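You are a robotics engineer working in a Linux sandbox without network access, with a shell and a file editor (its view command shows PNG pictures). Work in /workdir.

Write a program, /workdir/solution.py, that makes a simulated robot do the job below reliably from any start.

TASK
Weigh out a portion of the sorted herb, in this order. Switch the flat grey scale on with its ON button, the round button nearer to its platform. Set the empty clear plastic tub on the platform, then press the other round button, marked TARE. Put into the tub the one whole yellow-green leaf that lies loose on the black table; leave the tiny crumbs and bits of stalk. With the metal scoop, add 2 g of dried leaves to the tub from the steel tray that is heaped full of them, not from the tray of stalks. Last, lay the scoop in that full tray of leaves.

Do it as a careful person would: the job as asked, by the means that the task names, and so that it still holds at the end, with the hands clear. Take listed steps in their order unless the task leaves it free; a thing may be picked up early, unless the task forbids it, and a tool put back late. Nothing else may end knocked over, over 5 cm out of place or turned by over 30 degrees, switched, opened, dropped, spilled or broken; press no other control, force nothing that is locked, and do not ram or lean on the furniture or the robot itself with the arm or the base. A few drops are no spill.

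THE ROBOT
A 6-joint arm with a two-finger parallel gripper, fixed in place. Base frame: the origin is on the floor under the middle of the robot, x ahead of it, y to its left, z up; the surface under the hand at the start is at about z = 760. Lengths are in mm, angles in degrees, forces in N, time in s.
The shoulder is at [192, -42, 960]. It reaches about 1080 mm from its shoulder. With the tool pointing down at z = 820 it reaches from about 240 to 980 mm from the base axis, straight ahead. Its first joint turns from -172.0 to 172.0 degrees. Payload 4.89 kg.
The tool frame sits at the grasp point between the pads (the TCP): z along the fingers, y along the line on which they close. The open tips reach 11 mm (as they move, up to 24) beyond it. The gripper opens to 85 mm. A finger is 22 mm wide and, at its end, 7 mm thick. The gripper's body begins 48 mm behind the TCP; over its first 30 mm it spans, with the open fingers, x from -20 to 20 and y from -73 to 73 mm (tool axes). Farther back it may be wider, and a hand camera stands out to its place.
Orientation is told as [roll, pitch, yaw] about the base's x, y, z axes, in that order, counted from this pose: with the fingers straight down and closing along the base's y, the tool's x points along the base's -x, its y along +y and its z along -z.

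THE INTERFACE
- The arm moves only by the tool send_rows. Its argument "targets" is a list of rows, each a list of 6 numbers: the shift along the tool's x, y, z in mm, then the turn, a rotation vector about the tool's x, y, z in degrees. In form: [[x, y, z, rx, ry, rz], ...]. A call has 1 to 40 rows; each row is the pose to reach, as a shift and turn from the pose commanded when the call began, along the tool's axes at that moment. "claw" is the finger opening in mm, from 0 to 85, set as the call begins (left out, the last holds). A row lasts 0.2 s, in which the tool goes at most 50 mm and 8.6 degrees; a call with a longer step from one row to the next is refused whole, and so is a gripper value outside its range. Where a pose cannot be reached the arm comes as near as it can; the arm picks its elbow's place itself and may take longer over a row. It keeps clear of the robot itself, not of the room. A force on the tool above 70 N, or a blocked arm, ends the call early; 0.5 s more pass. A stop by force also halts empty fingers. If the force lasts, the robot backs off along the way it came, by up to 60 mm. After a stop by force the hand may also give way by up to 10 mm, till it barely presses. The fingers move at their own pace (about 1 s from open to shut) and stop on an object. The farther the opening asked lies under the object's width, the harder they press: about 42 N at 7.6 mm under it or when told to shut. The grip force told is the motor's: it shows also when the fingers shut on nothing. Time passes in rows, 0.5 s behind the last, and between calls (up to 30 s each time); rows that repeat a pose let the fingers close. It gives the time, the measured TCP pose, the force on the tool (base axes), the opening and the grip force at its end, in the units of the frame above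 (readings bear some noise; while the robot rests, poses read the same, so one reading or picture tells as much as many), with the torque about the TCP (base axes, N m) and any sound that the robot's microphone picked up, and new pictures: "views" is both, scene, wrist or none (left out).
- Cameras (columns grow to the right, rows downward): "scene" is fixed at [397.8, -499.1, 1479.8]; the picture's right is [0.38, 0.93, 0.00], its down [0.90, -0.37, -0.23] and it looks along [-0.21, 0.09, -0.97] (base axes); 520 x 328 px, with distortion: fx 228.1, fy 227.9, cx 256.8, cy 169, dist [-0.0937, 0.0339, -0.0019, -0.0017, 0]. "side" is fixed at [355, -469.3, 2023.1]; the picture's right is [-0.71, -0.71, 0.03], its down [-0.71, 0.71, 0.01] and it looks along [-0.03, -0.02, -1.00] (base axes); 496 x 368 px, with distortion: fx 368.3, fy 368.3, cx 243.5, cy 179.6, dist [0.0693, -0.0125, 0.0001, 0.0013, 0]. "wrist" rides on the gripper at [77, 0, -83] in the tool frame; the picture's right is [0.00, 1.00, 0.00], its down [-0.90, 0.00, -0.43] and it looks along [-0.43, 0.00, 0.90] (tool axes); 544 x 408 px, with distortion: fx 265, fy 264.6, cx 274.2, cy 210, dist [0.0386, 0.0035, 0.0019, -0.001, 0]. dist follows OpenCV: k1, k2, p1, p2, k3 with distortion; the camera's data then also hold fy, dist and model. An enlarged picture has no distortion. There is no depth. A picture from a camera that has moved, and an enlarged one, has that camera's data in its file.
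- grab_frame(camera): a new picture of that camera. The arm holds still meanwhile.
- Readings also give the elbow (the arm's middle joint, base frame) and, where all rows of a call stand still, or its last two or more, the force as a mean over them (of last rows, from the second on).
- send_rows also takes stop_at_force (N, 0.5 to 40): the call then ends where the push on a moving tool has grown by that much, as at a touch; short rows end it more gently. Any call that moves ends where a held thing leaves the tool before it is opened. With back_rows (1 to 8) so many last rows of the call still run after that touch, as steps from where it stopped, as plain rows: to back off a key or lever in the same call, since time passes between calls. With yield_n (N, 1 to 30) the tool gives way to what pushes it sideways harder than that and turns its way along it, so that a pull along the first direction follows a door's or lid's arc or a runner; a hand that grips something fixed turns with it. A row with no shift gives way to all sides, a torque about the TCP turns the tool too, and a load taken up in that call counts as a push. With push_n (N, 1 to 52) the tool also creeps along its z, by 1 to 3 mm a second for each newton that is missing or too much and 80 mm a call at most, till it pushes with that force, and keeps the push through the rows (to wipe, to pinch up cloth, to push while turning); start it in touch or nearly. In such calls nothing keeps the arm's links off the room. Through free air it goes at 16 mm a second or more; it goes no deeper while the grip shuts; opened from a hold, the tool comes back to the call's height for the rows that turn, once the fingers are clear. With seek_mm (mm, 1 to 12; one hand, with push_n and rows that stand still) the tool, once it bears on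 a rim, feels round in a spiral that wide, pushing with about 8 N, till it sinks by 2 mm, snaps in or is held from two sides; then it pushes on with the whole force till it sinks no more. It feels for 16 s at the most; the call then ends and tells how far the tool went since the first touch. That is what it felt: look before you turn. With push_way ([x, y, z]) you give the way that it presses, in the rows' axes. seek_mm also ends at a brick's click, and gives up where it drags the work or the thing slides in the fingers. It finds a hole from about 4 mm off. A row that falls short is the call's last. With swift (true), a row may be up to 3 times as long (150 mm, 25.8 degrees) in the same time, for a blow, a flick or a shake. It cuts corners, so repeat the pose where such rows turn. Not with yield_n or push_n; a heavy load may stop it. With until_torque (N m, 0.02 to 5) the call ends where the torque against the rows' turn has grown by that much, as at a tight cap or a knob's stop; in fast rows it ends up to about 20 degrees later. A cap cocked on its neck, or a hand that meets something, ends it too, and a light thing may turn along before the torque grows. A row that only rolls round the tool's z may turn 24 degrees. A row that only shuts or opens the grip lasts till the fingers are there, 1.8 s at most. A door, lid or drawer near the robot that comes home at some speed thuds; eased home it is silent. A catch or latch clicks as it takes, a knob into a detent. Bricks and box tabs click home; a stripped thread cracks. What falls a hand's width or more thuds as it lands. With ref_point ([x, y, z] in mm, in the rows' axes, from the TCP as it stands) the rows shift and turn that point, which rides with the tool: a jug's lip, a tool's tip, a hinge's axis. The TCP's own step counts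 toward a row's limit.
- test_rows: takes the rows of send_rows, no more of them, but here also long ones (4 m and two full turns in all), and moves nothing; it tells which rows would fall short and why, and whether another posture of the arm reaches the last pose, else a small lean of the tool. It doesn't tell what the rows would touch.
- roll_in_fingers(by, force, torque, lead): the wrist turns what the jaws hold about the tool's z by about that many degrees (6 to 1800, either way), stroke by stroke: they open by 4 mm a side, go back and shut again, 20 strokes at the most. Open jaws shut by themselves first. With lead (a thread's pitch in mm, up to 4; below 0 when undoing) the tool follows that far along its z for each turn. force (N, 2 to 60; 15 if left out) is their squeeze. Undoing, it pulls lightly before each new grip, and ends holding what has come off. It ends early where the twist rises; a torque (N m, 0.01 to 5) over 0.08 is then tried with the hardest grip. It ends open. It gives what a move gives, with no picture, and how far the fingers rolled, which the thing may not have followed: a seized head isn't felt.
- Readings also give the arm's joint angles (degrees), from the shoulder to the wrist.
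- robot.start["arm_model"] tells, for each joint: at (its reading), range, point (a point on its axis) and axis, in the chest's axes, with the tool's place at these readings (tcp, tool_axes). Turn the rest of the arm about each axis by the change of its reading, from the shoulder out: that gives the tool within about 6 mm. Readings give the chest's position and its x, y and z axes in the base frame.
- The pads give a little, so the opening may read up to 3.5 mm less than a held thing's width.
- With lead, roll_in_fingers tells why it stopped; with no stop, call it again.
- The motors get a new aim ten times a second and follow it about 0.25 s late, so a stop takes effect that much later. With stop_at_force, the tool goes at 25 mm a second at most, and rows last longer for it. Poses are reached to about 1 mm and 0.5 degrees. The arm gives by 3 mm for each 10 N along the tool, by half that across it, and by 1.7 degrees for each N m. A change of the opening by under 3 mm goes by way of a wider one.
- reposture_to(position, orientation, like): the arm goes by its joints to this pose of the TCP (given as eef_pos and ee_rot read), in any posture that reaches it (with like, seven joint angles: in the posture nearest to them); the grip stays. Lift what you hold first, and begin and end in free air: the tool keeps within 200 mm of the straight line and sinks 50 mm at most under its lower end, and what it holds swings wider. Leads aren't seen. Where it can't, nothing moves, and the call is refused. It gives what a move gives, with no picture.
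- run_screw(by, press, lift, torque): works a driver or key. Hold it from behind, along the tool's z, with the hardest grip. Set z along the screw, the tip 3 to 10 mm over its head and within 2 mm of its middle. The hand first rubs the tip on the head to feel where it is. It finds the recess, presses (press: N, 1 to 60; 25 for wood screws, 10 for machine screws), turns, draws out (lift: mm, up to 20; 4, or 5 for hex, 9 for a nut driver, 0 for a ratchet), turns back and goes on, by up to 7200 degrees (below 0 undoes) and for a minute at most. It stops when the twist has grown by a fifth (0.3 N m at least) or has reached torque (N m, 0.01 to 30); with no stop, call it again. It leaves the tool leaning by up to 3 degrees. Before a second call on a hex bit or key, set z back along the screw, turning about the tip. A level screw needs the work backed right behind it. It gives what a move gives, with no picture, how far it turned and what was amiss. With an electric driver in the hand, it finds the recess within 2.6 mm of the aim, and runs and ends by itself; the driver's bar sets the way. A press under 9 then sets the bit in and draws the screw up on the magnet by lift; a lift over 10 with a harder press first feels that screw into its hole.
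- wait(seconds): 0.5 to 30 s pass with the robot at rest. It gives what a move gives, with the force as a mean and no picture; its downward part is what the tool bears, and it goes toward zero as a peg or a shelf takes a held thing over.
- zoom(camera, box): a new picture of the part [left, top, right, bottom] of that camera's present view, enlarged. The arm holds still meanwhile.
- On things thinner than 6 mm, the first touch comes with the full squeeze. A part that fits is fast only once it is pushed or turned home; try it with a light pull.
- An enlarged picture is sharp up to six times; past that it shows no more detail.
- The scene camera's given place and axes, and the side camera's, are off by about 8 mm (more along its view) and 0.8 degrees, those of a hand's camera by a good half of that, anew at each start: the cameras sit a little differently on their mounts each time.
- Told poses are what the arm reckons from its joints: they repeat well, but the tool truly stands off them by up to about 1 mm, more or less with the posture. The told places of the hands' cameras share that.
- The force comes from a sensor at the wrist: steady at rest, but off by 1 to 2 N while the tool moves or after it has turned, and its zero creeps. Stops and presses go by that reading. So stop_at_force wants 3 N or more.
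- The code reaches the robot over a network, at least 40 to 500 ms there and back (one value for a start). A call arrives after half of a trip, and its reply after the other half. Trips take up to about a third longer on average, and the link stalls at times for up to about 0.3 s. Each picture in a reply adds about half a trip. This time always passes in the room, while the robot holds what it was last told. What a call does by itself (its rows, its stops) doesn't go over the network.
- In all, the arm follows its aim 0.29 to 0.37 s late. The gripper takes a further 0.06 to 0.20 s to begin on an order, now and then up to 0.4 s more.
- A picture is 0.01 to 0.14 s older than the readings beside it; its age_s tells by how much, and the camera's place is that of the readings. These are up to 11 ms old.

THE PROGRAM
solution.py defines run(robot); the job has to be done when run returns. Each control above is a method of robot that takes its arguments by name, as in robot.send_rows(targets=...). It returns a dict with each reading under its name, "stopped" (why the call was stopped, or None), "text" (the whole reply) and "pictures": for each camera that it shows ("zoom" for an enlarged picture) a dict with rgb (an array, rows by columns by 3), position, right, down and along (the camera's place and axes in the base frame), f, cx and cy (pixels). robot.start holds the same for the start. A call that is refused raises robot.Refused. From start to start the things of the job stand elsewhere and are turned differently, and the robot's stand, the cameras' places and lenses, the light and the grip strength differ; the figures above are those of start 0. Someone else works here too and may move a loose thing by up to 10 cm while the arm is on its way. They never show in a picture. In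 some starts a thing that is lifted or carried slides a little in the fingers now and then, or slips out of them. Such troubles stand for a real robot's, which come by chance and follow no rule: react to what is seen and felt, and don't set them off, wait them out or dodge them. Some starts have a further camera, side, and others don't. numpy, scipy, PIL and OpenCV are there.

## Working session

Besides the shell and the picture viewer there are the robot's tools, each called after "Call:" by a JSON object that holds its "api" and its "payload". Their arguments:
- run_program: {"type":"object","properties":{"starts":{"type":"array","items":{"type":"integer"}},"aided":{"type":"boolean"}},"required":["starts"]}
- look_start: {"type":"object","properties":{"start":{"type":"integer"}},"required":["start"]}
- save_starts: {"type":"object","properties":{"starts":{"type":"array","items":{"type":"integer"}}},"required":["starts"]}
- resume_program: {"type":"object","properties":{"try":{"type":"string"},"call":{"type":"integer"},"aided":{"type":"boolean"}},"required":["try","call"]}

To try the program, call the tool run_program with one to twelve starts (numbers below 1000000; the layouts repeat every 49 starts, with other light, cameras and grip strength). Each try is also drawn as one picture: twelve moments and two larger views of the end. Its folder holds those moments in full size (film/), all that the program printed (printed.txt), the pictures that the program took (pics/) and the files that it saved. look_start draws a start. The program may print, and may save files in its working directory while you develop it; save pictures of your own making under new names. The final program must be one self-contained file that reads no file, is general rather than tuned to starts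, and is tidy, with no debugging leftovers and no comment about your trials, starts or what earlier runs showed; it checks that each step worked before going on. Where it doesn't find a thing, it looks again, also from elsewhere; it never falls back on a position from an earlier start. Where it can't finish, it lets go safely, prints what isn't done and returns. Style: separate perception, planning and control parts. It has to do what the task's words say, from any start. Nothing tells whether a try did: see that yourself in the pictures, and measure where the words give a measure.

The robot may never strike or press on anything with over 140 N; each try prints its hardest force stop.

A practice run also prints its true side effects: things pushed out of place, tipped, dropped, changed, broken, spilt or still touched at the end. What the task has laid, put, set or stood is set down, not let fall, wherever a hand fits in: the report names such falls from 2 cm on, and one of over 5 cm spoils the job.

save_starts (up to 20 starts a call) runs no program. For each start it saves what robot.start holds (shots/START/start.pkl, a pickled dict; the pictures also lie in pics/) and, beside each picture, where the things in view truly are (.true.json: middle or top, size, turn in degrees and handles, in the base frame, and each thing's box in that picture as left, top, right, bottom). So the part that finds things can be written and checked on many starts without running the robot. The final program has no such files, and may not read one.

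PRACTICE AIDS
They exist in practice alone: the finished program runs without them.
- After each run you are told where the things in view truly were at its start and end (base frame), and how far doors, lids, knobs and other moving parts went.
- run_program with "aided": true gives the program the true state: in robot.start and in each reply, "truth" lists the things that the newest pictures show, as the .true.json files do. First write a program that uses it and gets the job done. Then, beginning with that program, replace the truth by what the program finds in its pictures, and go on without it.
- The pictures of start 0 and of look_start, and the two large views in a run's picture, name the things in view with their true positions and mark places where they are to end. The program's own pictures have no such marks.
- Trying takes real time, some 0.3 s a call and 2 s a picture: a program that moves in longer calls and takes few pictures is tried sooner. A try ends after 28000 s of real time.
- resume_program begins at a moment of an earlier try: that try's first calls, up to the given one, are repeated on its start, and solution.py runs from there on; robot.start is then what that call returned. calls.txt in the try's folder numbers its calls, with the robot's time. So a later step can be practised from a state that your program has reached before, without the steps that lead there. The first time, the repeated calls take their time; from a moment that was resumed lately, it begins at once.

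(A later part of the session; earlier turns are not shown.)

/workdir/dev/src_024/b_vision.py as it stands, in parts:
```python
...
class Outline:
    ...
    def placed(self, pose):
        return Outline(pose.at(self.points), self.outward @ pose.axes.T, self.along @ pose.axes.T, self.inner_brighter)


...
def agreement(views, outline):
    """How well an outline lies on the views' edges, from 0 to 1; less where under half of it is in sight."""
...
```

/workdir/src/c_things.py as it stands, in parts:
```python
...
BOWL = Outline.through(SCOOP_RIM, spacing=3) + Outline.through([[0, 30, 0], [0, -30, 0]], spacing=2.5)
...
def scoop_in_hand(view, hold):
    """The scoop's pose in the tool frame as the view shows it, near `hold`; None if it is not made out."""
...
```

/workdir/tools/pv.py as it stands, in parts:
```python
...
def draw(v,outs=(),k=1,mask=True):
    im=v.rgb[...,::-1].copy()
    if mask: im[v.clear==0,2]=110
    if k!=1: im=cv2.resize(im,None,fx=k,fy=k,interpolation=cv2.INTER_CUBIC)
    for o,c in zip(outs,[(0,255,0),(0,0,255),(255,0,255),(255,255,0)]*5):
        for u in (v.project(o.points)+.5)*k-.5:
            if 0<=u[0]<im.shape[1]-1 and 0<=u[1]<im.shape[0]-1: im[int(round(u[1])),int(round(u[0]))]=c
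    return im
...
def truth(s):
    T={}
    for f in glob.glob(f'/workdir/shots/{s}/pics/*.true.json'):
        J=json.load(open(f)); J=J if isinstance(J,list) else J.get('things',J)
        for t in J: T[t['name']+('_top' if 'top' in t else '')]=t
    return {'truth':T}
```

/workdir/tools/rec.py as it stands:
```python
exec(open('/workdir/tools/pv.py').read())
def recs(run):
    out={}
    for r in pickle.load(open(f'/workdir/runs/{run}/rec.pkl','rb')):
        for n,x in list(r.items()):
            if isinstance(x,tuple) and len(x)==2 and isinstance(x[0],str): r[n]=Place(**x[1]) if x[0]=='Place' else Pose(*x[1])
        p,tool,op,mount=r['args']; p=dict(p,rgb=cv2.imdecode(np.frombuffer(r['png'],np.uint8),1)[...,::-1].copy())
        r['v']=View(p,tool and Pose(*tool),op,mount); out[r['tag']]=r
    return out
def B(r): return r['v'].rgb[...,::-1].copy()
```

```bash
cd /workdir && grep -h -B1 'left the tool' runs/032_*/log.txt | grep stop | cut -c1-140; grep -h -A6 '"tea scoop"' shots/0/pics/000_scene.true.json | tr -d ' \n' | cut -c1-600; echo; python3 - <<'E'
exec(open('/workdir/tools/rec.py').read())
print(truth(0)['truth']['tea scoop'])
ims=[]
for s in (7,9,5,26,1):
    R=recs(f'032_start{s}'); F=[r for t,r in R.items() if t.startswith('b40')]
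    for r in F:
        v=r['v']; h=scoop_in_hand(v,r['hold'])
        f=lambda p:(p.position.round(1).tolist(),Rotation.from_matrix(p.axes).as_euler('xyz',degrees=True).round(1).tolist())
        print(s,f(r['hold']),'->',h and f(h),h and round(agreement([v],BOWL.placed(v.tool@h)),2))
    for r in F[:2]:
        h=scoop_in_hand(r['v'],r['hold']) or r['hold']
        ims.append(draw(r['v'],[BOWL.placed(r['v'].tool@h)]))
cv2.imwrite('/workdir/view/a.png',np.vstack([np.hstack(ims[i:i+3]) for i in (0,3)]))
E
```

```text
   stop: stopped in row 5: the held thing left the tool; the commanded pose is now the measured one [506.5, -45.0, 868.4] [0.5, -0.7, -0.6]
   stop: stopped in row 7: the held thing left the tool; the commanded pose is now the measured one [534.9, -44.6, 868.2] [-0.3, -0.9, -1.4]
   stop: stopped in row 5: the held thing left the tool; the commanded pose is now the measured one [539.7, -11.9, 864.6] [0.4, 0.1, 0.0]
   stop: stopped in row 15: the held thing left the tool; the commanded pose is now the measured on [441.6, -371.2, 813.4] [-1.7, -1.1, -0.1
   stop: stopped in row 1: the held thing left the tool; the commanded pose is now the measured one [450.1, -370.6, 813.3] [0.3, 0.1, -0.5]
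   stop: stopped in row 10: the held thing left the tool; the commanded pose is now the measured on [523.8, 79.1, 819.5] [1.2, -0.5, -1.4]
   stop: stopped in row 5: the held thing left the tool; the commanded pose is now the measured one [522.5, 2.3, 868.7] [0.7, -0.6, -0.2]
   stop: stopped in row 2: the held thing left the tool; the commanded pose is now the measured one [499.0, -174.1, 819.8] [-0.3, -0.4, 0.0]
   stop: stopped in row 2: the held thing left the tool; the commanded pose is now the measured one [419.0, -407.4, 815.4] [-0.2, 0.2, 0.0]
{"time_s":0.0,"things":[{"name":"scalepowerbutton","centre":[190.0,-564.0,777.0],"handles":[[190.0,-564.0,779.0]],"moves":"slides","axis":[0.0,0.0,-1.0],"now":-0.0,"shut_open":[0.0,2.0]},{"name":"weighingtub","centre":[-13.0,-790.0,782.0],"size":[148.0,188.0,44.0],"yaw":-51.0,"tilt":0,"foot_top_z":[760.0,804.0],"box":[92,109,158,168]},{"name":"scaleplatform","top":[269.0,-623.0,781.0],"size":[144.0,150.0],"yaw":-135.0},{"name":"scaletarebutton","centre":[175.0,-549.0,777.0],"handles":[[175.0,-549.0,779.0]],"moves":"slides","axis":[0.0,0.0,-1.0],"now":-0.0,"shut_open":[0.0,2.0]},{"name":"stemme

{'name': 'tea scoop', 'centre': [479.0, -139.0, 777.0], 'size': [169.0, 59.0, 35.0], 'yaw': -102.0, 'tilt': 0, 'foot_top_z': [760.0, 795.0], 'handles': [[467.0, -188.0, 780.0]], 'box': [345, 189, 393, 212]}
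7 ([-4.2, 0.9, -7.5], [170.1, -40.0, 0.1]) -> ([-3.6, -0.2, -8.5], [166.8, -39.5, 1.4]) 0.92
7 ([-4.2, 0.9, -7.5], [170.1, -40.0, 0.1]) -> ([-3.5, -0.2, -8.2], [166.7, -39.4, 1.5]) 0.91
7 ([-4.2, 1.0, -7.5], [169.6, -40.0, 0.1]) -> ([-3.7, 0.2, -7.7], [167.1, -39.4, 1.3]) 0.92
7 ([-4.2, 1.0, -7.5], [169.6, -40.0, 0.1]) -> ([-4.0, 0.1, -8.0], [166.9, -39.5, 1.2]) 0.92
9 ([-4.1, 0.0, -7.4], [168.4, -40.0, 0.0]) -> ([-4.3, -0.5, -7.6], [167.9, -40.0, 1.3]) 0.91
9 ([-4.1, 0.0, -7.4], [168.4, -40.0, 0.0]) -> ([-4.2, -0.4, -7.3], [167.6, -40.0, 1.4]) 0.89
9 ([-3.7, 0.2, -7.1], [168.3, -40.0, -0.5]) -> ([-2.7, 0.2, -7.0], [168.4, -41.4, 1.4]) 0.91
9 ([-3.7, 0.2, -7.1], [168.3, -40.0, -0.5]) -> ([-2.7, -0.2, -6.9], [168.2, -41.4, 1.4]) 0.88
5 ([-3.9, -1.1, -7.3], [167.7, -40.0, 1.2]) -> ([-3.0, 0.5, -6.6], [168.3, -39.5, 1.2]) 0.92
5 ([-3.9, -1.1, -7.3], [167.7, -40.0, 1.2]) -> ([-2.6, 0.8, -6.1], [168.1, -39.4, 1.1]) 0.9
5 ([-4.2, -0.4, -7.5], [167.9, -40.0, 0.4]) -> ([-3.8, 0.9, -6.8], [166.9, -39.5, 1.0]) 0.92
5 ([-4.2, -0.4, -7.5], [167.9, -40.0, 0.4]) -> ([-3.8, 1.0, -7.1], [166.7, -39.5, 1.1]) 0.9
26 ([-4.3, -0.6, -7.6], [-172.4, -40.0, -0.4]) -> ([-4.7, 0.1, -9.2], [-167.3, -39.4, 0.8]) 0.88
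26 ([-4.3, -0.6, -7.6], [-172.4, -40.0, -0.4]) -> ([-3.1, 0.4, -7.6], [-167.7, -41.0, -0.0]) 0.84
26 ([-4.3, -0.1, -7.5], [-170.5, -40.0, -0.8]) -> ([-3.6, 0.3, -7.7], [-167.7, -39.5, 0.4]) 0.9
26 ([-4.3, -0.1, -7.5], [-170.5, -40.0, -0.8]) -> ([-3.4, 0.5, -7.6], [-164.7, -38.8, -0.6]) 0.82
1 ([-3.9, 0.7, -7.2], [-168.8, -40.0, -0.4]) -> ([-3.9, -0.4, -8.0], [-167.9, -39.7, -0.6]) 0.88
1 ([-3.9, 0.7, -7.2], [-168.8, -40.0, -0.4]) -> ([-4.1, -0.6, -7.9], [-167.8, -39.6, -0.6]) 0.87
1 ([-3.8, 0.6, -7.1], [-168.3, -40.0, -0.7]) -> ([-3.5, -0.6, -7.3], [-168.5, -40.0, -0.6]) 0.89
```

View /workdir/view/a.png

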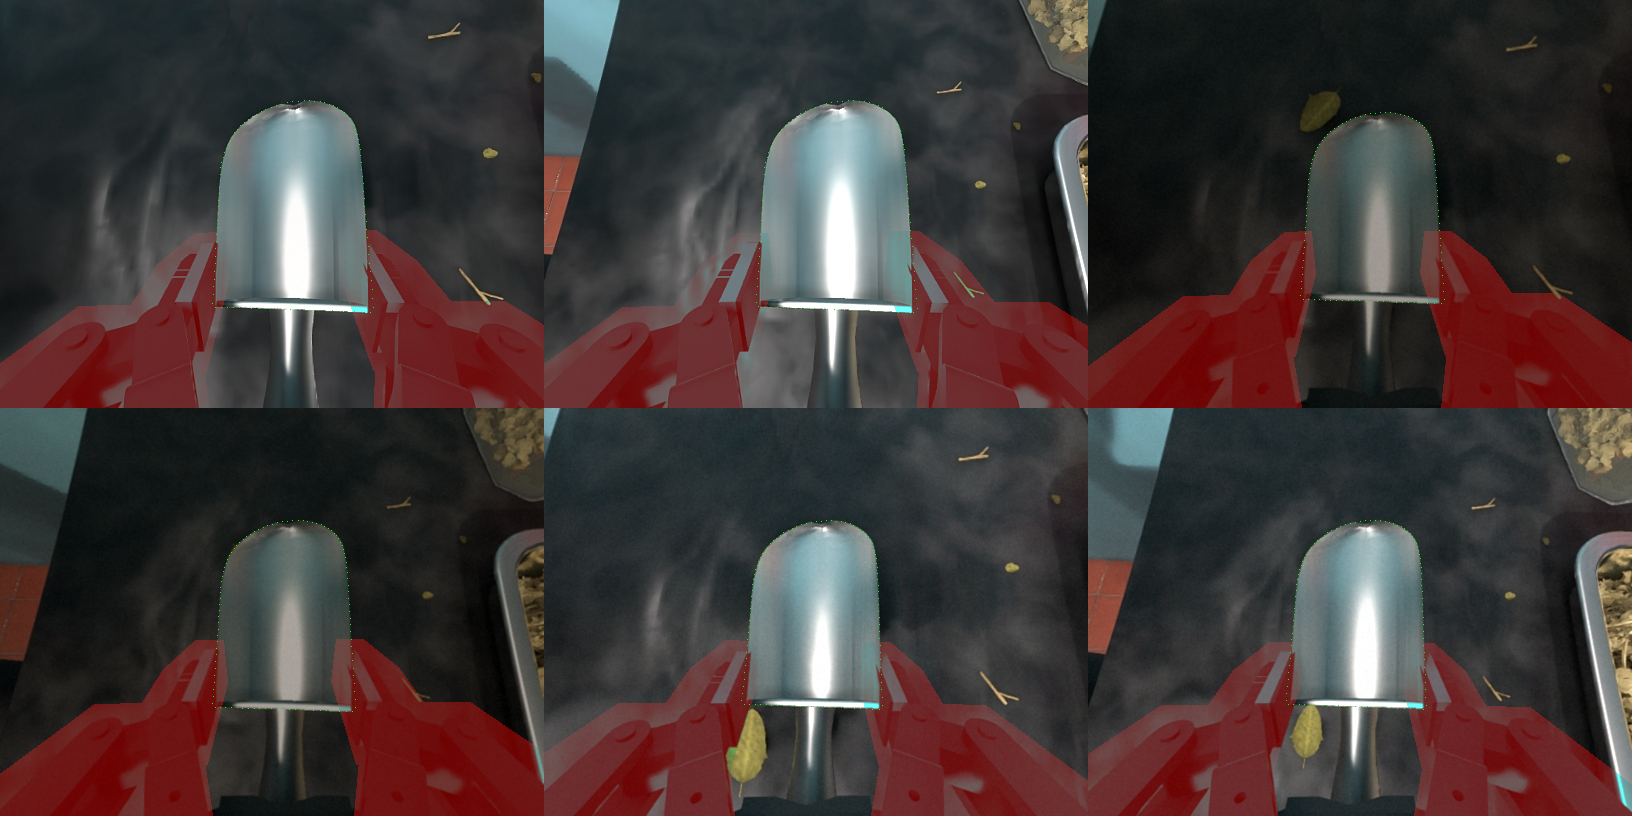

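```bash
cd /workdir && ls && ls src dev tools && wc -l src/*.py && cat build.sh && cat src/a_geometry.py
```

```text
__pycache__
build.sh
dev
pics
runs
shots
solution.py
src
start0
tools
view
dev:
aid.py
aid2.py
c1.py
e1.py
e10.py
e11.py
e12.py
e13.py
e14.py
e15.py
e16.py
e2.py
e3.py
e4.py
e5.py
e6.py
e7.py
e8.py
e9.py
inj.py
lib0.py
old_control.py
r1.py
r2.py
r3.py
src_021
src_024
x1.py
x2.py
x3.py
x4.py
x5.py

src:
a_geometry.py
b_vision.py
c_things.py
d_planning.py
e_control.py
f_job.py
g_run.py

tools:
data.py
ikscan.py
kin.py
lcds.pkl
lg.sh
mont.py
mounts.pkl
pv.py
rec.py
rect.py
summ.py
t_disp.py
t_fall.py
t_fs.py
t_kin.py
t_kin2.py
t_kin3.py
t_kin4.py
t_load.py
t_load2.py
t_loads.py
t_rd.py
t_rd2.py
tri.py
  107 src/a_geometry.py
  271 src/b_vision.py
  260 src/c_things.py
  402 src/d_planning.py
  159 src/e_control.py
  542 src/f_job.py
   15 src/g_run.py
 1756 total
#!/bin/sh
cd /workdir; cat src/*.py $(for f in "$@"; do echo dev/$f.py; done) > solution.py; python3 -m py_compile solution.py && wc -l solution.py
"""Weighs out 2 g of dried herb: scale on, tub on it, tare, one leaf, scooped leaves, scoop into the tray.

Lengths are in mm, angles in degrees, forces in N and masses in g, all in the robot's base frame.
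"""
from contextlib import suppress
from dataclasses import dataclass, replace
from typing import NamedTuple

import cv2
import numpy as np
from scipy import fft
from scipy.spatial.transform import Rotation

# ======================================================================================================
# Geometry
# ======================================================================================================

TABLE_Z = 760.0
UP = np.array([0.0, 0.0, 1.0])
TOOL_DOWN = np.diag([-1.0, 1.0, -1.0])
LENS_IN_TOOL = np.array([77.0, 0.0, -83.0])


def turn(axes, degrees):
    return Rotation.from_euler(axes, degrees, degrees=True).as_matrix()


def angle_between(axes, other):
    return float(np.degrees(np.arccos(np.clip((np.trace(axes.T @ other) - 1) / 2, -1, 1))))


def wrap(angle, period=360.0):
    return (angle + period / 2) % period - period / 2


def toward(heading):
    return np.array([np.cos(np.radians(heading)), np.sin(np.radians(heading)), 0.0])


def heading_of(vector):
    return float(np.degrees(np.arctan2(vector[1], vector[0])))


def tool_axes(heading, lean=0.0, roll=0.0):
    """Tool pointing down with its camera side toward `heading`; `lean` swings the fingertips that way."""
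    return turn("z", heading + 180) @ TOOL_DOWN @ turn("y", lean) @ turn("x", roll)


class Pose(NamedTuple):
    position: np.ndarray
    axes: np.ndarray

    def at(self, local):
        return np.asarray(local, float) @ self.axes.T + self.position

    def __matmul__(self, inner):
        return Pose(self.at(inner.position), self.axes @ inner.axes)

    @property
    def inverse(self):
        return Pose(-self.position @ self.axes, self.axes.T)

    def shifted(self, offset):
        return Pose(self.position + offset, self.axes)


def pose_of(reply):
    return Pose(np.array(reply["eef_pos"], float), turn("xyz", reply["ee_rot"]) @ TOOL_DOWN)


@dataclass
class Place:
    """Where a thing lies, and how well it matched its model there."""
    x: float
    y: float
    z: float = TABLE_Z
    yaw: float = 0.0
    pitch: float = 0.0
    roll: float = 0.0
    score: float = 0.0

    @classmethod
    def of(cls, pose):
        return cls(*pose.position, *Rotation.from_matrix(pose.axes).as_euler("ZYX", degrees=True))

    @property
    def origin(self):
        return np.array([self.x, self.y, self.z])

    @property
    def pose(self):
        return Pose(self.origin, turn("ZYX", [self.yaw, self.pitch, self.roll]))

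    def at(self, local):
        return self.pose.at(local)

    def local(self, point):
        return self.pose.inverse.at(point)

    def distance(self, other):
        return float(np.hypot(self.x - other.x, self.y - other.y))

    def turned_like(self, other):
        """The same place of a thing that looks alike from both ends, with the yaw nearer to the other's."""
        if abs(wrap(self.yaw - other.yaw)) <= 90:
            return self
        return replace(self, yaw=wrap(self.yaw + 180), pitch=-self.pitch, roll=-self.roll)
```

```bash
cd /workdir && cat src/b_vision.py
```

```text
# ======================================================================================================
# Perception: cameras and outline matching
# ======================================================================================================

class View:
    """One picture and the camera that took it. `tool` and `opening` are given for the hand's camera."""

    def __init__(self, picture, tool=None, opening=85.0, mount=np.zeros(6)):
        self.rgb = np.ascontiguousarray(picture["rgb"], np.uint8)
        self.size = np.array(self.rgb.shape[1::-1])
        self.focal = np.array([picture["f"], picture.get("fy", picture["f"])], float)
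        self.middle = np.array([picture["cx"], picture["cy"]], float)
        self.dist = np.array(picture.get("dist", np.zeros(5)), float)
        self.told_origin = np.array(picture["position"], float)
        self.told_axes = Rotation.from_matrix(
            np.column_stack([picture["right"], picture["down"], picture["along"]])).as_matrix()
        self.tool = tool
        self.remount(mount)
        self.blur = max(1.0, self.focal[0] / 700)
        self.shade = cv2.GaussianBlur(np.log(self.rgb.mean(axis=2, dtype=np.float32) + 25), (0, 0), 0.6 * self.blur)
        self.clear = np.ones(self.shade.shape, np.uint8)
        if tool is not None:
            for part in finger_hulls(opening):
                self.hide(tool.at(part))

    def remount(self, mount):
        """Corrects the told camera by a shift (mm) and a turn (degrees) along its own axes."""
        self.origin = self.told_origin + self.told_axes @ mount[:3]
        self.axes = self.told_axes @ cv2.Rodrigues(np.radians(mount[3:]))[0]

    def hide(self, points):
        """Leaves out the part of the picture that a convex body covers."""
        corners = np.clip(self.project(points), -3000, 3000).astype(np.int32)
        cv2.fillConvexPoly(self.clear, cv2.convexHull(corners), 0)

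    def dim_plants(self, grey):
        """Makes leaves look as dark as the table, so that steel stands out against them."""
        red, green, blue = np.moveaxis(cv2.medianBlur(self.rgb, 3) / np.float32(grey), -1, 0)
        steel = (blue - 2 * (np.minimum(red, green) - blue).clip(0)).clip(0) * np.float32(grey[2])
        self.shade = cv2.GaussianBlur(np.log(steel + 40), (0, 0), 0.6 * self.blur)
        return self

    def project(self, points):
        local = (np.asarray(points, float) - self.origin) @ self.axes
        flat = local[..., :2] / np.maximum(local[..., 2:], 1e-3)
        if self.dist.any():
            x, y = flat[..., 0], flat[..., 1]
            square = np.minimum(x * x + y * y, 2.5)
            k1, k2, p1, p2, _ = self.dist
            radial = 1 + k1 * square + k2 * square ** 2
            x, y = np.clip(x, -2, 2), np.clip(y, -2, 2)
            flat = flat * radial[..., None] + np.stack([2 * p1 * x * y + p2 * (square + 2 * x * x),
                                                        p1 * (square + 2 * y * y) + 2 * p2 * x * y], -1)
        return self.middle + self.focal * flat

    def sample(self, image, pixels, blend=cv2.INTER_LINEAR):
        grid = np.atleast_2d(np.clip(pixels, -1e4, 1e4)).astype(np.float32)
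        found = cv2.remap(image, grid.reshape(-1, grid.shape[-2], 2), None, blend, borderMode=cv2.BORDER_REPLICATE)
        return found.reshape(np.shape(pixels)[:-1] + image.shape[2:])

    def shows(self, pixels):
        inside = np.all((pixels > 2) & (pixels < self.size - 3), axis=-1)
        return inside & (self.sample(self.clear, pixels, cv2.INTER_NEAREST) > 0)

    def on_table(self):
        """The spot of the table that lies in the middle of the picture's free part."""
        ray = self.axes @ [0, 0 if self.tool is None else -0.2, 1]
        return Place(*(self.origin + ray * (TABLE_Z - self.origin[2]) / min(ray[2], -0.3))[:2])

    def mm_per_pixel(self, point):
        return float(np.linalg.norm(point - self.origin) / self.focal[0])

    def flatten(self, image, points):
        """The image at a grid of points in space, and where that is in sight."""
        pixels = self.project(points)
        step = np.linalg.norm(points[0, 1] - points[0, 0]) / self.mm_per_pixel(points.mean(axis=(0, 1)))
        if step > 1.3:
            image = cv2.GaussianBlur(image, (0, 0), 0.4 * step)
        return self.sample(image, pixels), self.shows(pixels)


def box_corners(x, y, z):
    return np.array(np.meshgrid(x, y, z), float).reshape(3, -1).T


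def finger_hulls(opening):
    """Convex bodies in the tool frame that hold the two fingers and their links."""
    half, tip = opening / 2, 25 - 13 * (opening / 85) ** 2
    for side in (-1, 1):
        yield np.vstack([box_corners((-12, 13), (side * (half - 2), side * (half + 11)), (tip,)),
                         box_corners((-12, 13), (side * (half - 2), side * (half + 18)), (tip - 22, tip - 45))])
        yield np.vstack([box_corners((-14, 14), (side * half, side * (half + 32)), (tip - 42,)),
                         box_corners((-18, 18), (side * (half - 15), side * 70), (-62,))])


def grid_on(place, x, y, step, height):
    """Points on a level plane of a thing's own frame; rows run along its y, columns along its x."""
    xs, ys = np.meshgrid(np.arange(x[0], x[1] + step / 2, step), np.arange(y[0], y[1] + step / 2, step))
    return place.at(np.stack([xs, ys, np.full_like(xs, height)], -1))


@dataclass
class Outline:
    """Points on a thing's edges, the outward direction at each, and which side is brighter (0: either)."""
    points: np.ndarray
    outward: np.ndarray
    along: np.ndarray
    inner_brighter: np.ndarray

    @classmethod
    def through(cls, corners, inner_brighter=0, spacing=4.0):
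        """An open line through the corners, which has the inside on its left as seen from above."""
        corners = np.asarray(corners, float)
        way = np.r_[0, np.cumsum(np.linalg.norm(np.diff(corners, axis=0), axis=1))]
        ends = np.linspace(0, way[-1], max(2, int(round(way[-1] / spacing)) + 1))
        line = np.column_stack([np.interp(ends, way, column) for column in corners.T])
        along = np.diff(line, axis=0)
        along /= np.linalg.norm(along, axis=1, keepdims=True)
        return cls((line[1:] + line[:-1]) / 2, np.cross(along, UP), along, np.full(len(along), float(inner_brighter)))

    @classmethod
    def rounded(cls, x, y, radius, height, inner_brighter=0, spacing=4.0):
        corners = []
        for quarter, (cx, cy) in enumerate([(x[1] - radius, y[1] - radius), (x[0] + radius, y[1] - radius),
                                            (x[0] + radius, y[0] + radius), (x[1] - radius, y[0] + radius)]):
            corners += [[cx, cy, height] + radius * toward(90 * quarter + angle) for angle in range(0, 91, 10)]
        return cls.through(corners + corners[:1], inner_brighter, spacing)

    def __add__(self, other):
        return Outline(*(np.concatenate(pair) for pair in zip(vars(self).values(), vars(other).values())))

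    def placed(self, pose):
        return Outline(pose.at(self.points), self.outward @ pose.axes.T, self.along @ pose.axes.T, self.inner_brighter)


def edge_field(view, points):
    """Per grid point: the direction of the edge there and its doubled angle, both fading for weak edges."""
    shade, seen = view.flatten(view.shade, points)
    gx, gy = (cv2.Sobel(shade, cv2.CV_32F, *order, scale=0.125) for order in ((1, 0), (0, 1)))
    size = np.sqrt(gx * gx + gy * gy + 0.03 ** 2)
    seen = cv2.erode(seen.astype(np.uint8), np.ones((3, 3), np.uint8))
    gx, gy = gx / size * seen, gy / size * seen
    return np.dstack([gx, gy, gx * gx - gy * gy, 2 * gx * gy])


def search(views, outline, near, reach, headings, step, count):
    """The places within `reach` of `near`, and as high and tilted, where an outline best matches the views."""
    outline = outline.placed(replace(near, x=0, y=0, z=0, yaw=0).pose)
    levels = np.round(outline.points[:, 2] / 15)
    radius = int(np.linalg.norm(outline.points[:, :2], axis=1).max() / step) + 2
    cells = int(reach / step)
    side = cv2.getOptimalDFTSize(2 * (cells + radius) + 1)
    span = np.array([-cells - radius, side - 1 - cells - radius]) * step
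    spectra = {}
    for level in np.unique(levels):
        points = grid_on(Place(*near.origin), span, span, step, outline.points[levels == level, 2].mean())
        spectra[level] = fft.rfft2(np.mean([edge_field(view, points) for view in views], axis=0), axes=(0, 1))
    best = np.full((2 * cells + 1,) * 2, -np.inf)
    best_heading = np.zeros_like(best)
    for heading in headings:
        turned, total = outline.placed(Pose(np.zeros(3), turn("z", heading))), 0
        nx, ny = (turned.outward[:, :2] / np.linalg.norm(turned.outward[:, :2], axis=1, keepdims=True)).T
        either = turned.inner_brighter == 0
        weights = np.column_stack([-nx * turned.inner_brighter, -ny * turned.inner_brighter,
                                   (nx * nx - ny * ny) * either, 2 * nx * ny * either])
        column, row = np.round(turned.points[:, :2] / step).astype(int).T + radius
        for level, spectrum in spectra.items():
            stencil, chosen = np.zeros((side, side, 4), np.float32), levels == level
            np.add.at(stencil, (row[chosen], column[chosen]), weights[chosen])
            total = total + (spectrum * fft.rfft2(stencil, axes=(0, 1)).conj()).sum(axis=2)
        match = fft.irfft2(total, (side, side))[:len(best), :len(best)] / len(levels)
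        best_heading[match > best] = heading
        best = np.maximum(best, match)
    places = []
    for _ in range(count):
        row, column = np.unravel_index(np.argmax(best), best.shape)
        places.append(replace(near, x=near.x + (column - cells) * step, y=near.y + (row - cells) * step,
                              yaw=best_heading[row, column]))
        cv2.circle(best, (int(column), int(row)), int(20 / step), -1.0, -1)
    return places


def nearest_edges(view, outline, reach):
    """For each outline point in sight: the nearest fitting edge, its normal in the picture and its strength."""
    pixels = view.project(outline.points)
    along = view.project(outline.points + outline.along) - pixels
    along /= np.linalg.norm(along, axis=1, keepdims=True) + 1e-9
    normals = along[:, ::-1] * [1, -1]
    outward = np.sum((view.project(outline.points + outline.outward) - pixels) * normals, axis=1)
    normals *= np.where(outward < 0, -1, 1)[:, None]
    unit = view.blur
    reach = max(reach / view.mm_per_pixel(outline.points.mean(axis=0)), 1.2 * unit)
    offsets = np.arange(-np.ceil(2 * reach / unit) - 2, np.ceil(2 * reach / unit) + 3) * unit / 2
    line = pixels[:, None] + offsets[:, None] * normals[:, None]
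    strips = [view.sample(view.shade, line + side * unit * along[:, None]) for side in (-1.5, 0, 1.5)]
    profile = np.mean(strips, axis=0)
    fall = profile[:, :-2] - profile[:, 2:]
    slant = np.abs(strips[0] - strips[2])[:, 1:-1] / 3
    fall = np.where(outline.inner_brighter[:, None] == 0, np.abs(fall), fall * outline.inner_brighter[:, None])
    before, peak, after = fall[:, :-2], fall[:, 1:-1], fall[:, 2:]
    strength = np.clip(peak - slant[:, 1:-1], 0, None) * (peak >= before) * (peak >= after)
    strength /= strength + 0.02
    best = np.argmax(strength * np.exp(-0.5 * (offsets[2:-2] / reach) ** 2), axis=1)
    pick = np.arange(len(best)), best
    nudge = (after - before)[pick] / (2 * (2 * peak - before - after)[pick] + 1e-9)
    found = offsets[2:-2][best] + np.clip(nudge, -0.5, 0.5) * unit / 2
    seen = view.shows(pixels) & view.shows(line[:, 0]) & view.shows(line[:, -1])
    return pixels + found[:, None] * normals, normals, strength[pick] * seen, seen


def fit(views, shape, guess, slack, reaches=(8, 5, 3, 2, 1.5)):
    """Adjusts numbers until the outline shape(numbers) lies on the views' edges; `slack` is their leeway."""
    guess, numbers = np.array(guess, float), np.array(guess, float)
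    for reach in reaches:
        outline = shape(numbers)
        edges = [nearest_edges(view, outline, reach) for view in views]
        softness = [max(0.35 * reach / view.mm_per_pixel(outline.points.mean(axis=0)), 0.5 * view.blur)
                    for view in views]
        strength = np.concatenate([edge[2] for edge in edges])

        def misses(trial):
            points = shape(trial).points
            return np.concatenate([np.sum((view.project(points) - edge[0]) * edge[1], axis=1) / soft
                                   for view, edge, soft in zip(views, edges, softness)])

        miss = misses(numbers)
        slopes = np.column_stack([(misses(numbers + 0.01 * step) - miss) / 0.01 for step in np.diag(slack)])
        drift, change = (numbers - guess) / slack, np.zeros(len(guess))
        for _ in range(4):
            weights = 0.2 * strength / (1 + (miss + slopes @ change) ** 2)
            change = -np.linalg.solve(slopes.T @ (slopes * weights[:, None]) + np.eye(len(guess)),
                                      slopes.T @ (weights * miss) + drift)
        numbers = numbers + change * slack
    shape(numbers)
    return numbers


def agreement(views, outline):
    """How well an outline lies on the views' edges, from 0 to 1; less where under half of it is in sight."""
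    total = shown = 0.0
    for view in views:
        edges, _, strength, seen = nearest_edges(view, outline, 1.5)
        miss = np.linalg.norm(edges - view.project(outline.points), axis=1)
        leeway = max(0.8 * view.blur, 1.0 / view.mm_per_pixel(outline.points.mean(axis=0)))
        total += np.sum(strength * np.exp(-0.5 * (miss / leeway) ** 2))
        shown += seen.sum()
    return float(total / max(shown, 0.5 * len(outline.points)))


def refine(views, outline, place, reaches=(8, 5, 3, 2, 1.5), **leeway):
    """Fits a thing's x, y and yaw to the views, and also its z, pitch or roll where they are given leeway."""
    leeway = dict(x=10.0, y=10.0, yaw=8.0) | leeway

    def moved(numbers):
        return replace(place, **dict(zip(leeway, map(float, numbers))))

    found = moved(fit(views, lambda numbers: outline.placed(moved(numbers).pose),
                      [getattr(place, name) for name in leeway], np.array(list(leeway.values())), reaches))
    return replace(found, score=agreement(views, outline.placed(found.pose)))


def best_first(places):
    return sorted(places, key=lambda place: -place.score)


def locate(views, outline, near, reach, headings, step=3.0, count=4):
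    """Searches for an outline and refines the best matches."""
    rough = search(views, outline, near, reach, headings, step, count)
    return best_first(refine(views, outline, place) for place in rough)
```

```bash
cd /workdir && cat src/c_things.py
```

```text
# ======================================================================================================
# Perception: the things of the job
# ======================================================================================================

# The scale's frame: origin on the table under the middle of the platform, x away from the display.
PLATFORM_HEIGHT = 21.0
ON_BUTTON, TARE_BUTTON = np.array([-98.0, -15.0, 19.0]), np.array([-119.0, -15.0, 19.0])
DISPLAY_MIDDLE = np.array([-108.0, 35.0, 18.0])
DISPLAY = (Outline.rounded((-126.2, -89.7), (-3.3, 74.2), 1, 18.2, -1, spacing=3)
           + Outline.rounded((-122.7, -93.4), (1.2, 69.5), 1, 18.3, 1, spacing=3)
           + Outline.rounded((-141.7, -84.7), (-41.7, 77.7), 1, 18, spacing=3))
SCALE = (DISPLAY + Outline.rounded((-148.3, 85), (-82.7, 82.7), 12, 16.3)
         + Outline.rounded((-77.2, 76), (-73.8, 73.8), 13, PLATFORM_HEIGHT))

# The tub's frame has y along its length, a tray's frame has x along its length.
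TUB_HALF, TUB_HEIGHT = np.array([73.6, 93.6]), 44.7
TUB = (Outline.rounded((-73.6, 73.6), (-93.6, 93.6), 24, TUB_HEIGHT, 1)
       + Outline.rounded((-69.3, 69.3), (-89.2, 89.2), 20, TUB_HEIGHT, -1)
       + Outline.rounded((-57.9, 57.9), (-77.7, 77.7), 14, 1.2, -1, spacing=6)
       + Outline.rounded((-54, 54), (-73.8, 73.8), 12, 1.2, 1, spacing=6))
TRAY = (Outline.rounded((-160, 160), (-113, 113), 32, 44, 1, spacing=6)
        + Outline.rounded((-147, 147), (-100, 100), 20, 44, 0, spacing=6))

# The scoop's frame: origin in the middle of the back plate's top edge, x toward the lip, z out of the bowl.
SCOOP_LIP = np.array([102.0, 0.0, -19.7])
SCOOP_NECK = np.array([-30.0, 0.0, -5.7])
SCOOP_DEPTH, RESTING_ROLL = 27.5, 12.8
SCOOP_RIM = np.array([[0, -30, 0]] + [[59.5 + 42.5 * np.cos(a) ** 0.72, 30 * np.sin(a), -19.7 * np.cos(a) ** 0.86]
                                      for a in np.radians(np.linspace(-89.9, 89.9, 25))] + [[0, 30, 0]])
HANDLE_SIDE = np.array([[-4, 6.5, -5.7], [-16, 6, -5.7], [-30, 7.5, -5.7], [-44, 10, -5.7], [-54, 10.3, -5.7],
                        [-62, 7.5, -5.7], [-66, 2.5, -5.7]])
SCOOP_POINTS = np.vstack([SCOOP_RIM, HANDLE_SIDE - [0, 0, 11],
                          box_corners(range(0, 81, 10), (-10, 0, 10), (1 - SCOOP_DEPTH,))])
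BOWL = Outline.through(SCOOP_RIM, spacing=3) + Outline.through([[0, 30, 0], [0, -30, 0]], spacing=2.5)
SCOOP = (replace(BOWL, inner_brighter=np.ones(len(BOWL.points)))
         + Outline.through(np.vstack([HANDLE_SIDE, HANDLE_SIDE[::-1] * [1, -1, 1]]), 1))

LEAF_LENGTH, LEAF_WIDTH = 44.0, 26.0


def accepted(places, least):
    places = best_first(places)
    return places[0] if places and places[0].score >= least else None


def find_scale(view, near, reach):
    return accepted(locate([view], SCALE, near, reach, range(0, 360, 6), step=5, count=3), 0.42)


def find_display(view, scale):
    """The scale's place as its display alone shows it, within a few mm of the known one."""
    rough, = search([view], DISPLAY, scale, 9, [scale.yaw], 1.0, 1)
    return accepted([refine([view], DISPLAY, place, (3, 2, 1.5)) for place in (rough, scale)], 0.5)


def display_in_place(view, scale):
    seen = find_display(view, scale)
    return bool(seen) and np.linalg.norm(seen.at(DISPLAY_MIDDLE) - scale.at(DISPLAY_MIDDLE)) < 5


def calibrate(views, scale):
    """The hand camera's true seat on its mount and the scale's place, from views of the scale."""
    def shape(numbers):
        for view in views:
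            view.remount(numbers[3:])
        return SCALE.placed(Place(numbers[0], numbers[1], yaw=numbers[2]).pose)

    numbers = fit(views, shape, np.r_[scale.x, scale.y, scale.yaw, np.zeros(6)],
                  np.array([15, 15, 3, 4, 4, 7, 0.5, 0.5, 0.5]), (14, 10, 7, 5, 3, 2, 1.5, 1.5))
    poorest = min(agreement([view], shape(numbers)) for view in views)
    return numbers[3:], Place(numbers[0], numbers[1], yaw=numbers[2], score=poorest)


def find_tub(view, near, reach):
    """The tub, standing on the table, on the platform or aslant between the two."""
    level = [place for height in (0, PLATFORM_HEIGHT)
             for place in locate([view], TUB, Place(near.x, near.y, TABLE_Z + height), reach, range(0, 180, 5))]
    best = best_first(level)[0]
    aslant = refine([view], TUB, best, z=10.0, pitch=6.0, roll=6.0)
    tub = accepted([best, replace(aslant, score=aslant.score - 0.12)], 0.5)
    return tub and tub.turned_like(near)


def find_scoop(view, near, reach, taken):
    """The scoop, lying on its bowl on the table; `taken` tells the spots where other things stand."""
    rough = search([view], SCOOP, Place(near.x, near.y, TABLE_Z + SCOOP_DEPTH), reach, range(0, 360, 6), 3, 6)
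    return accepted([refine([view], SCOOP, replace(place, roll=roll), roll=6.0) for place in rough
                     if not taken(place.at([30, 0, 0])) for roll in (RESTING_ROLL, -RESTING_ROLL)], 0.48)


def find_fallen_scoop(views, near, reach):
    """The scoop in any pose, also on other things or upside down, from views taken from several sides."""
    def both_ways_up(places):
        return [refine(views, SCOOP, replace(place, roll=roll), z=12, pitch=12, roll=15)
                for place in places for roll in (0, 180)]

    fits = both_ways_up([near] + [
        place for height in (8, 28, 45, 60, 75)
        for place in search(views, SCOOP, Place(near.x, near.y, TABLE_Z + height, pitch=5), reach, range(0, 360, 6), 3, 2)])
    best = best_first(fits)[0]
    fits += both_ways_up(Place(*best.at([along, 0, 0]) + UP * up, best.yaw, best.pitch / 2)
                         for along in (-7, 0, 7) for up in (-7, 7))
    return accepted([place for place in fits if place.at(SCOOP_POINTS)[:, 2].min() > TABLE_Z - 7], 0.36)


def lies_flat(scoop):
    """Whether the scoop rests on its bowl on the bare table."""
    return abs(scoop.z - TABLE_Z - SCOOP_DEPTH) < 6 and abs(scoop.pitch) < 7 and abs(wrap(scoop.roll)) < 26


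def scoop_in_hand(view, hold):
    """The scoop's pose in the tool frame as the view shows it, near `hold`; None if it is not made out."""
    def slid(numbers):
        spin = cv2.Rodrigues(np.radians(numbers[3:]))[0]
        return hold @ Pose(numbers[:3] + SCOOP_NECK - spin @ SCOOP_NECK, spin)

    def shape(numbers):
        return BOWL.placed(view.tool @ slid(numbers))

    fits = []
    for roll, pitch in ((0, 0), (0, -6), (12, 0), (-12, 0), (0, 6), (0, 12), (0, 18), (0, 25), (0, 32)):
        numbers = fit([view], shape, [0, 0, 0, roll, pitch, 0], np.array([3, 1.5, 2, 10, 8, 3]), (5, 3, 2, 1.5, 1))
        fits.append((agreement([view], shape(numbers)) - 0.002 * np.linalg.norm(numbers[3:]), slid(numbers)))
    score, found = max(fits, key=lambda entry: entry[0])
    return found if score > 0.42 else None


def platform_colour(views, scale):
    """The grey of the scale's platform, against which other colours are judged."""
    points = grid_on(scale, (-55, 55), (-55, 55), 5, PLATFORM_HEIGHT)
    colours = [np.median(view.sample(view.rgb, view.project(points)), axis=(0, 1)) for view in views]
    return sorted(colours, key=sum)[(len(colours) - 1) // 2]


def plant_mask(rgb, grey, least=0.2):
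    """Where a picture is yellow-green to tan."""
    red, green, blue = np.moveaxis(rgb.astype(np.float32) / grey.astype(np.float32), -1, 0)
    lesser, redness = np.minimum(red, green), np.log((red + 0.05) / (green + 0.05))
    return ((lesser - blue) / (lesser + 0.1) > least) & (redness > -0.1) & (redness < 0.45)


def find_leaf(view, near, reach, grey):
    """The whole leaf that lies by itself; its yaw runs along its length."""
    step = float(np.clip(view.mm_per_pixel(near.origin), 0.8, 1.5))
    points = grid_on(Place(*near.origin), (-reach, reach), (-reach, reach), step, 4)
    rgb, seen = view.flatten(view.rgb, points)
    mask = (plant_mask(rgb, grey, 0.24) & seen).astype(np.uint8)
    solid = cv2.morphologyEx(mask, cv2.MORPH_OPEN, cv2.getStructuringElement(cv2.MORPH_ELLIPSE, (5, 5)))
    count, labels, stats, _ = cv2.connectedComponentsWithStats(solid)
    leaves = []
    for label in range(1, count):
        if not 350 < stats[label, cv2.CC_STAT_AREA] * step ** 2 < 1100:
            continue
        blob = points[labels == label][:, :2]
        spread, ways = np.linalg.eigh(np.cov(blob.T))
        width, length = 4 * np.sqrt(spread)
        leaf = Place(*blob.mean(axis=0), near.z, heading_of(ways[:, 1]))
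        ring = view.project(leaf.at([toward(a) * [32, 25, 0] + UP * 4 for a in range(0, 360, 10)]))
        crowded = np.mean(plant_mask(view.sample(view.rgb, ring), grey, 0.24))
        leaf.score = float(np.exp(-((length - 38) / 9) ** 2 - ((width - 23) / 7) ** 2 - (crowded / 0.25) ** 2))
        leaves.append(leaf.turned_like(near))
    return accepted(leaves, 0.55)


def find_trays(view, grey):
    """The steel trays in a view, fullest first; a tray's score is the share of its floor under herb."""
    trays = []
    for tray in locate([view], TRAY, view.on_table(), 400, range(0, 180, 4), step=4, count=6):
        if tray.score > 0.45 and all(tray.distance(other) > 200 for other in trays):
            rgb, seen = view.flatten(view.rgb, grid_on(tray, (-120, 120), (-75, 75), 4, 22))
            trays.append(replace(tray, score=(plant_mask(rgb, grey) & seen).sum() / max(seen.sum(), seen.size / 2)))
    return best_first(trays)


def has_moved(view, outline, place):
    """Whether an outline matches clearly better some way off its known place."""
    stayed = refine([view], outline, place, (4, 3, 2, 1.5), x=3, y=3, yaw=2)
    other = locate([view], outline, place, 130, place.yaw + np.arange(-30, 31, 5), count=2)[0]
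    return other.distance(place) > 12 and other.score > stayed.score + 0.08


def herb_in_tub(view, tub, grey):
    """The points of the tub's floor that lie under leaves, one for each square mm."""
    points = grid_on(tub, (-62, 62), (-82, 82), 1.0, 5)
    rgb, seen = view.flatten(view.rgb, points)
    return points[plant_mask(rgb, grey) & seen]


def load_mask(views, hold, grey):
    """Leaves on the held scoop: they keep their place in pictures between which the hand has moved."""
    first = views[0]
    margin = np.vstack([SCOOP_RIM, SCOOP_RIM[1:-1] * [1.2, 1.5, 1], SCOOP_RIM[1:-1] * [1.2, 1.5, 0]])
    region = np.zeros(first.shade.shape, np.uint8)
    cv2.fillConvexPoly(region, cv2.convexHull(first.project((first.tool @ hold).at(margin)).astype(np.int32)), 1)
    mask = region > 0
    for view in views:
        mask &= plant_mask(cv2.GaussianBlur(view.rgb, (0, 0), 0.8), grey, 0.22)
    for view in views[1:]:
        change = first.shade - view.shade
        change -= cv2.GaussianBlur(change, (0, 0), 3)
        detail = first.shade + view.shade
        detail -= cv2.GaussianBlur(detail, (0, 0), 3)
        mask &= cv2.GaussianBlur(change ** 2, (0, 0), 2.5) < 0.2 * cv2.GaussianBlur(detail ** 2, (0, 0), 2.5)
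    return cv2.morphologyEx(mask.astype(np.uint8), cv2.MORPH_OPEN, np.ones((2, 2), np.uint8))


def load_area(views, hold, grey):
    """The area, in square mm, of the leaves that the held scoop carries."""
    bowl = (views[0].tool @ hold).at([60, 0, -15])
    depth = (bowl - views[0].origin) @ views[0].axes[:, 2]
    return float(load_mask(views, hold, grey).sum() * (depth / views[0].focal[0]) ** 2)


DIGIT_ROWS = """
    ...+++... ...+##... ...+++... ..++#++.. .....++.. .+######. ...+#++.. .###++++. ..++#++.. ..+###+..
    ..#####.. ..+###... .+#####+. .+#####+. ....+##.. .###++++. ..#####+. .#######. .+##+###. .###+##+.
    .+#+.+#+. .#####... .##...##. .##...##. ...+###.. .##...... .+#+.+##. ......##. .##...##. .##...##.
    .##...##. .#+.##... ......##. ......##. ...#++#.. .##...... .##...... .....+#+. .##...##. +##...+#.
    .##...##. ....##... ......##. .....+##. ..+#.+#.. .##+##+.. +##.+++.. .....##.. .+#+.+##. +##...+#+
    .##...##. ....##... .....##+. ...+##+.. .+#..+#.. .#######. +######+. ....+#... ..#####.. .##+.+##.
    .##...##. ....##... ....##+.. ...+###+. .#+..+#.. .++...##+ +##+.+##. ....##... .+#+++#+. .+#####+.
    .##...##. ....##... ...##.... ......##. +#+..##+. ......+#+ +##...##+ ...+#+... +##...##+ ..+++.++.
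    .##...##. ....##... ..##..... .+....##+ +#######+ ......+#+ .##...##+ ...##.... +#+...+#+ ......#+.
    .+#+.+#+. ....##... .##+..... +##...##+ .....##+. +##...##+ .##+..##. ..+##.... +##...##+ .##..+#+.
    ..#####.. .#######+ +#######. .#######. .....+#+. .#######. .+#####+. ..+#+.... .###+###. .+#####+.
    ...+++... .#######+ .+++++++. ..+###+.. ......+.. ..+###+.. ...+#++.. ..+++.... ..++#++.. ..+###+..
"""
DIGITS = [cv2.resize(np.float32([[".+#".index(dot) for dot in row] for row in DIGIT_ROWS.split()[digit::10]]),
                     None, fx=4, fy=4, interpolation=cv2.INTER_LINEAR) for digit in range(10)]
BLANK = "blank"


def read_display(view, scale):
    """The grams on the scale's display, BLANK if it is switched off, None if it cannot be read."""
    scale = find_display(view, scale)
    if scale is None:
        return None
    step, pitch = 0.4, 14.2
    across, down = np.meshgrid(np.arange(69, 2, -step), np.arange(-93.4, -122, -step))
    points = scale.at(np.stack([down, across, np.full_like(down, 18.3)], -1))
    shade, seen = view.flatten(view.shade, points)
    if not seen.all():
        return None
    ink = cv2.morphologyEx(shade, cv2.MORPH_BLACKHAT, cv2.getStructuringElement(cv2.MORPH_ELLIPSE, (19, 19)))
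    readings = []
    for count in (1, 2):
        number, worst = 0, 1.0
        for place in range(count):
            column = int(round((69 - 46.8 + (place - (count - 1) / 2) * pitch) / step))
            cell = ink[1:60, column - 23:column + 23]
            matches = [cv2.matchTemplate(cell, digit, cv2.TM_CCOEFF_NORMED).max() for digit in DIGITS]
            number, worst = 10 * number + int(np.argmax(matches)), min(worst, max(matches))
        readings.append((worst, number))
    match, number = max(readings)
    if match > 0.78:
        return number
    glare = np.mean(view.flatten(view.rgb, points)[0].min(axis=2) > 235)
    return BLANK if np.percentile(ink[8:52, 45:150], 90) < 0.05 and glare < 0.05 else None
```

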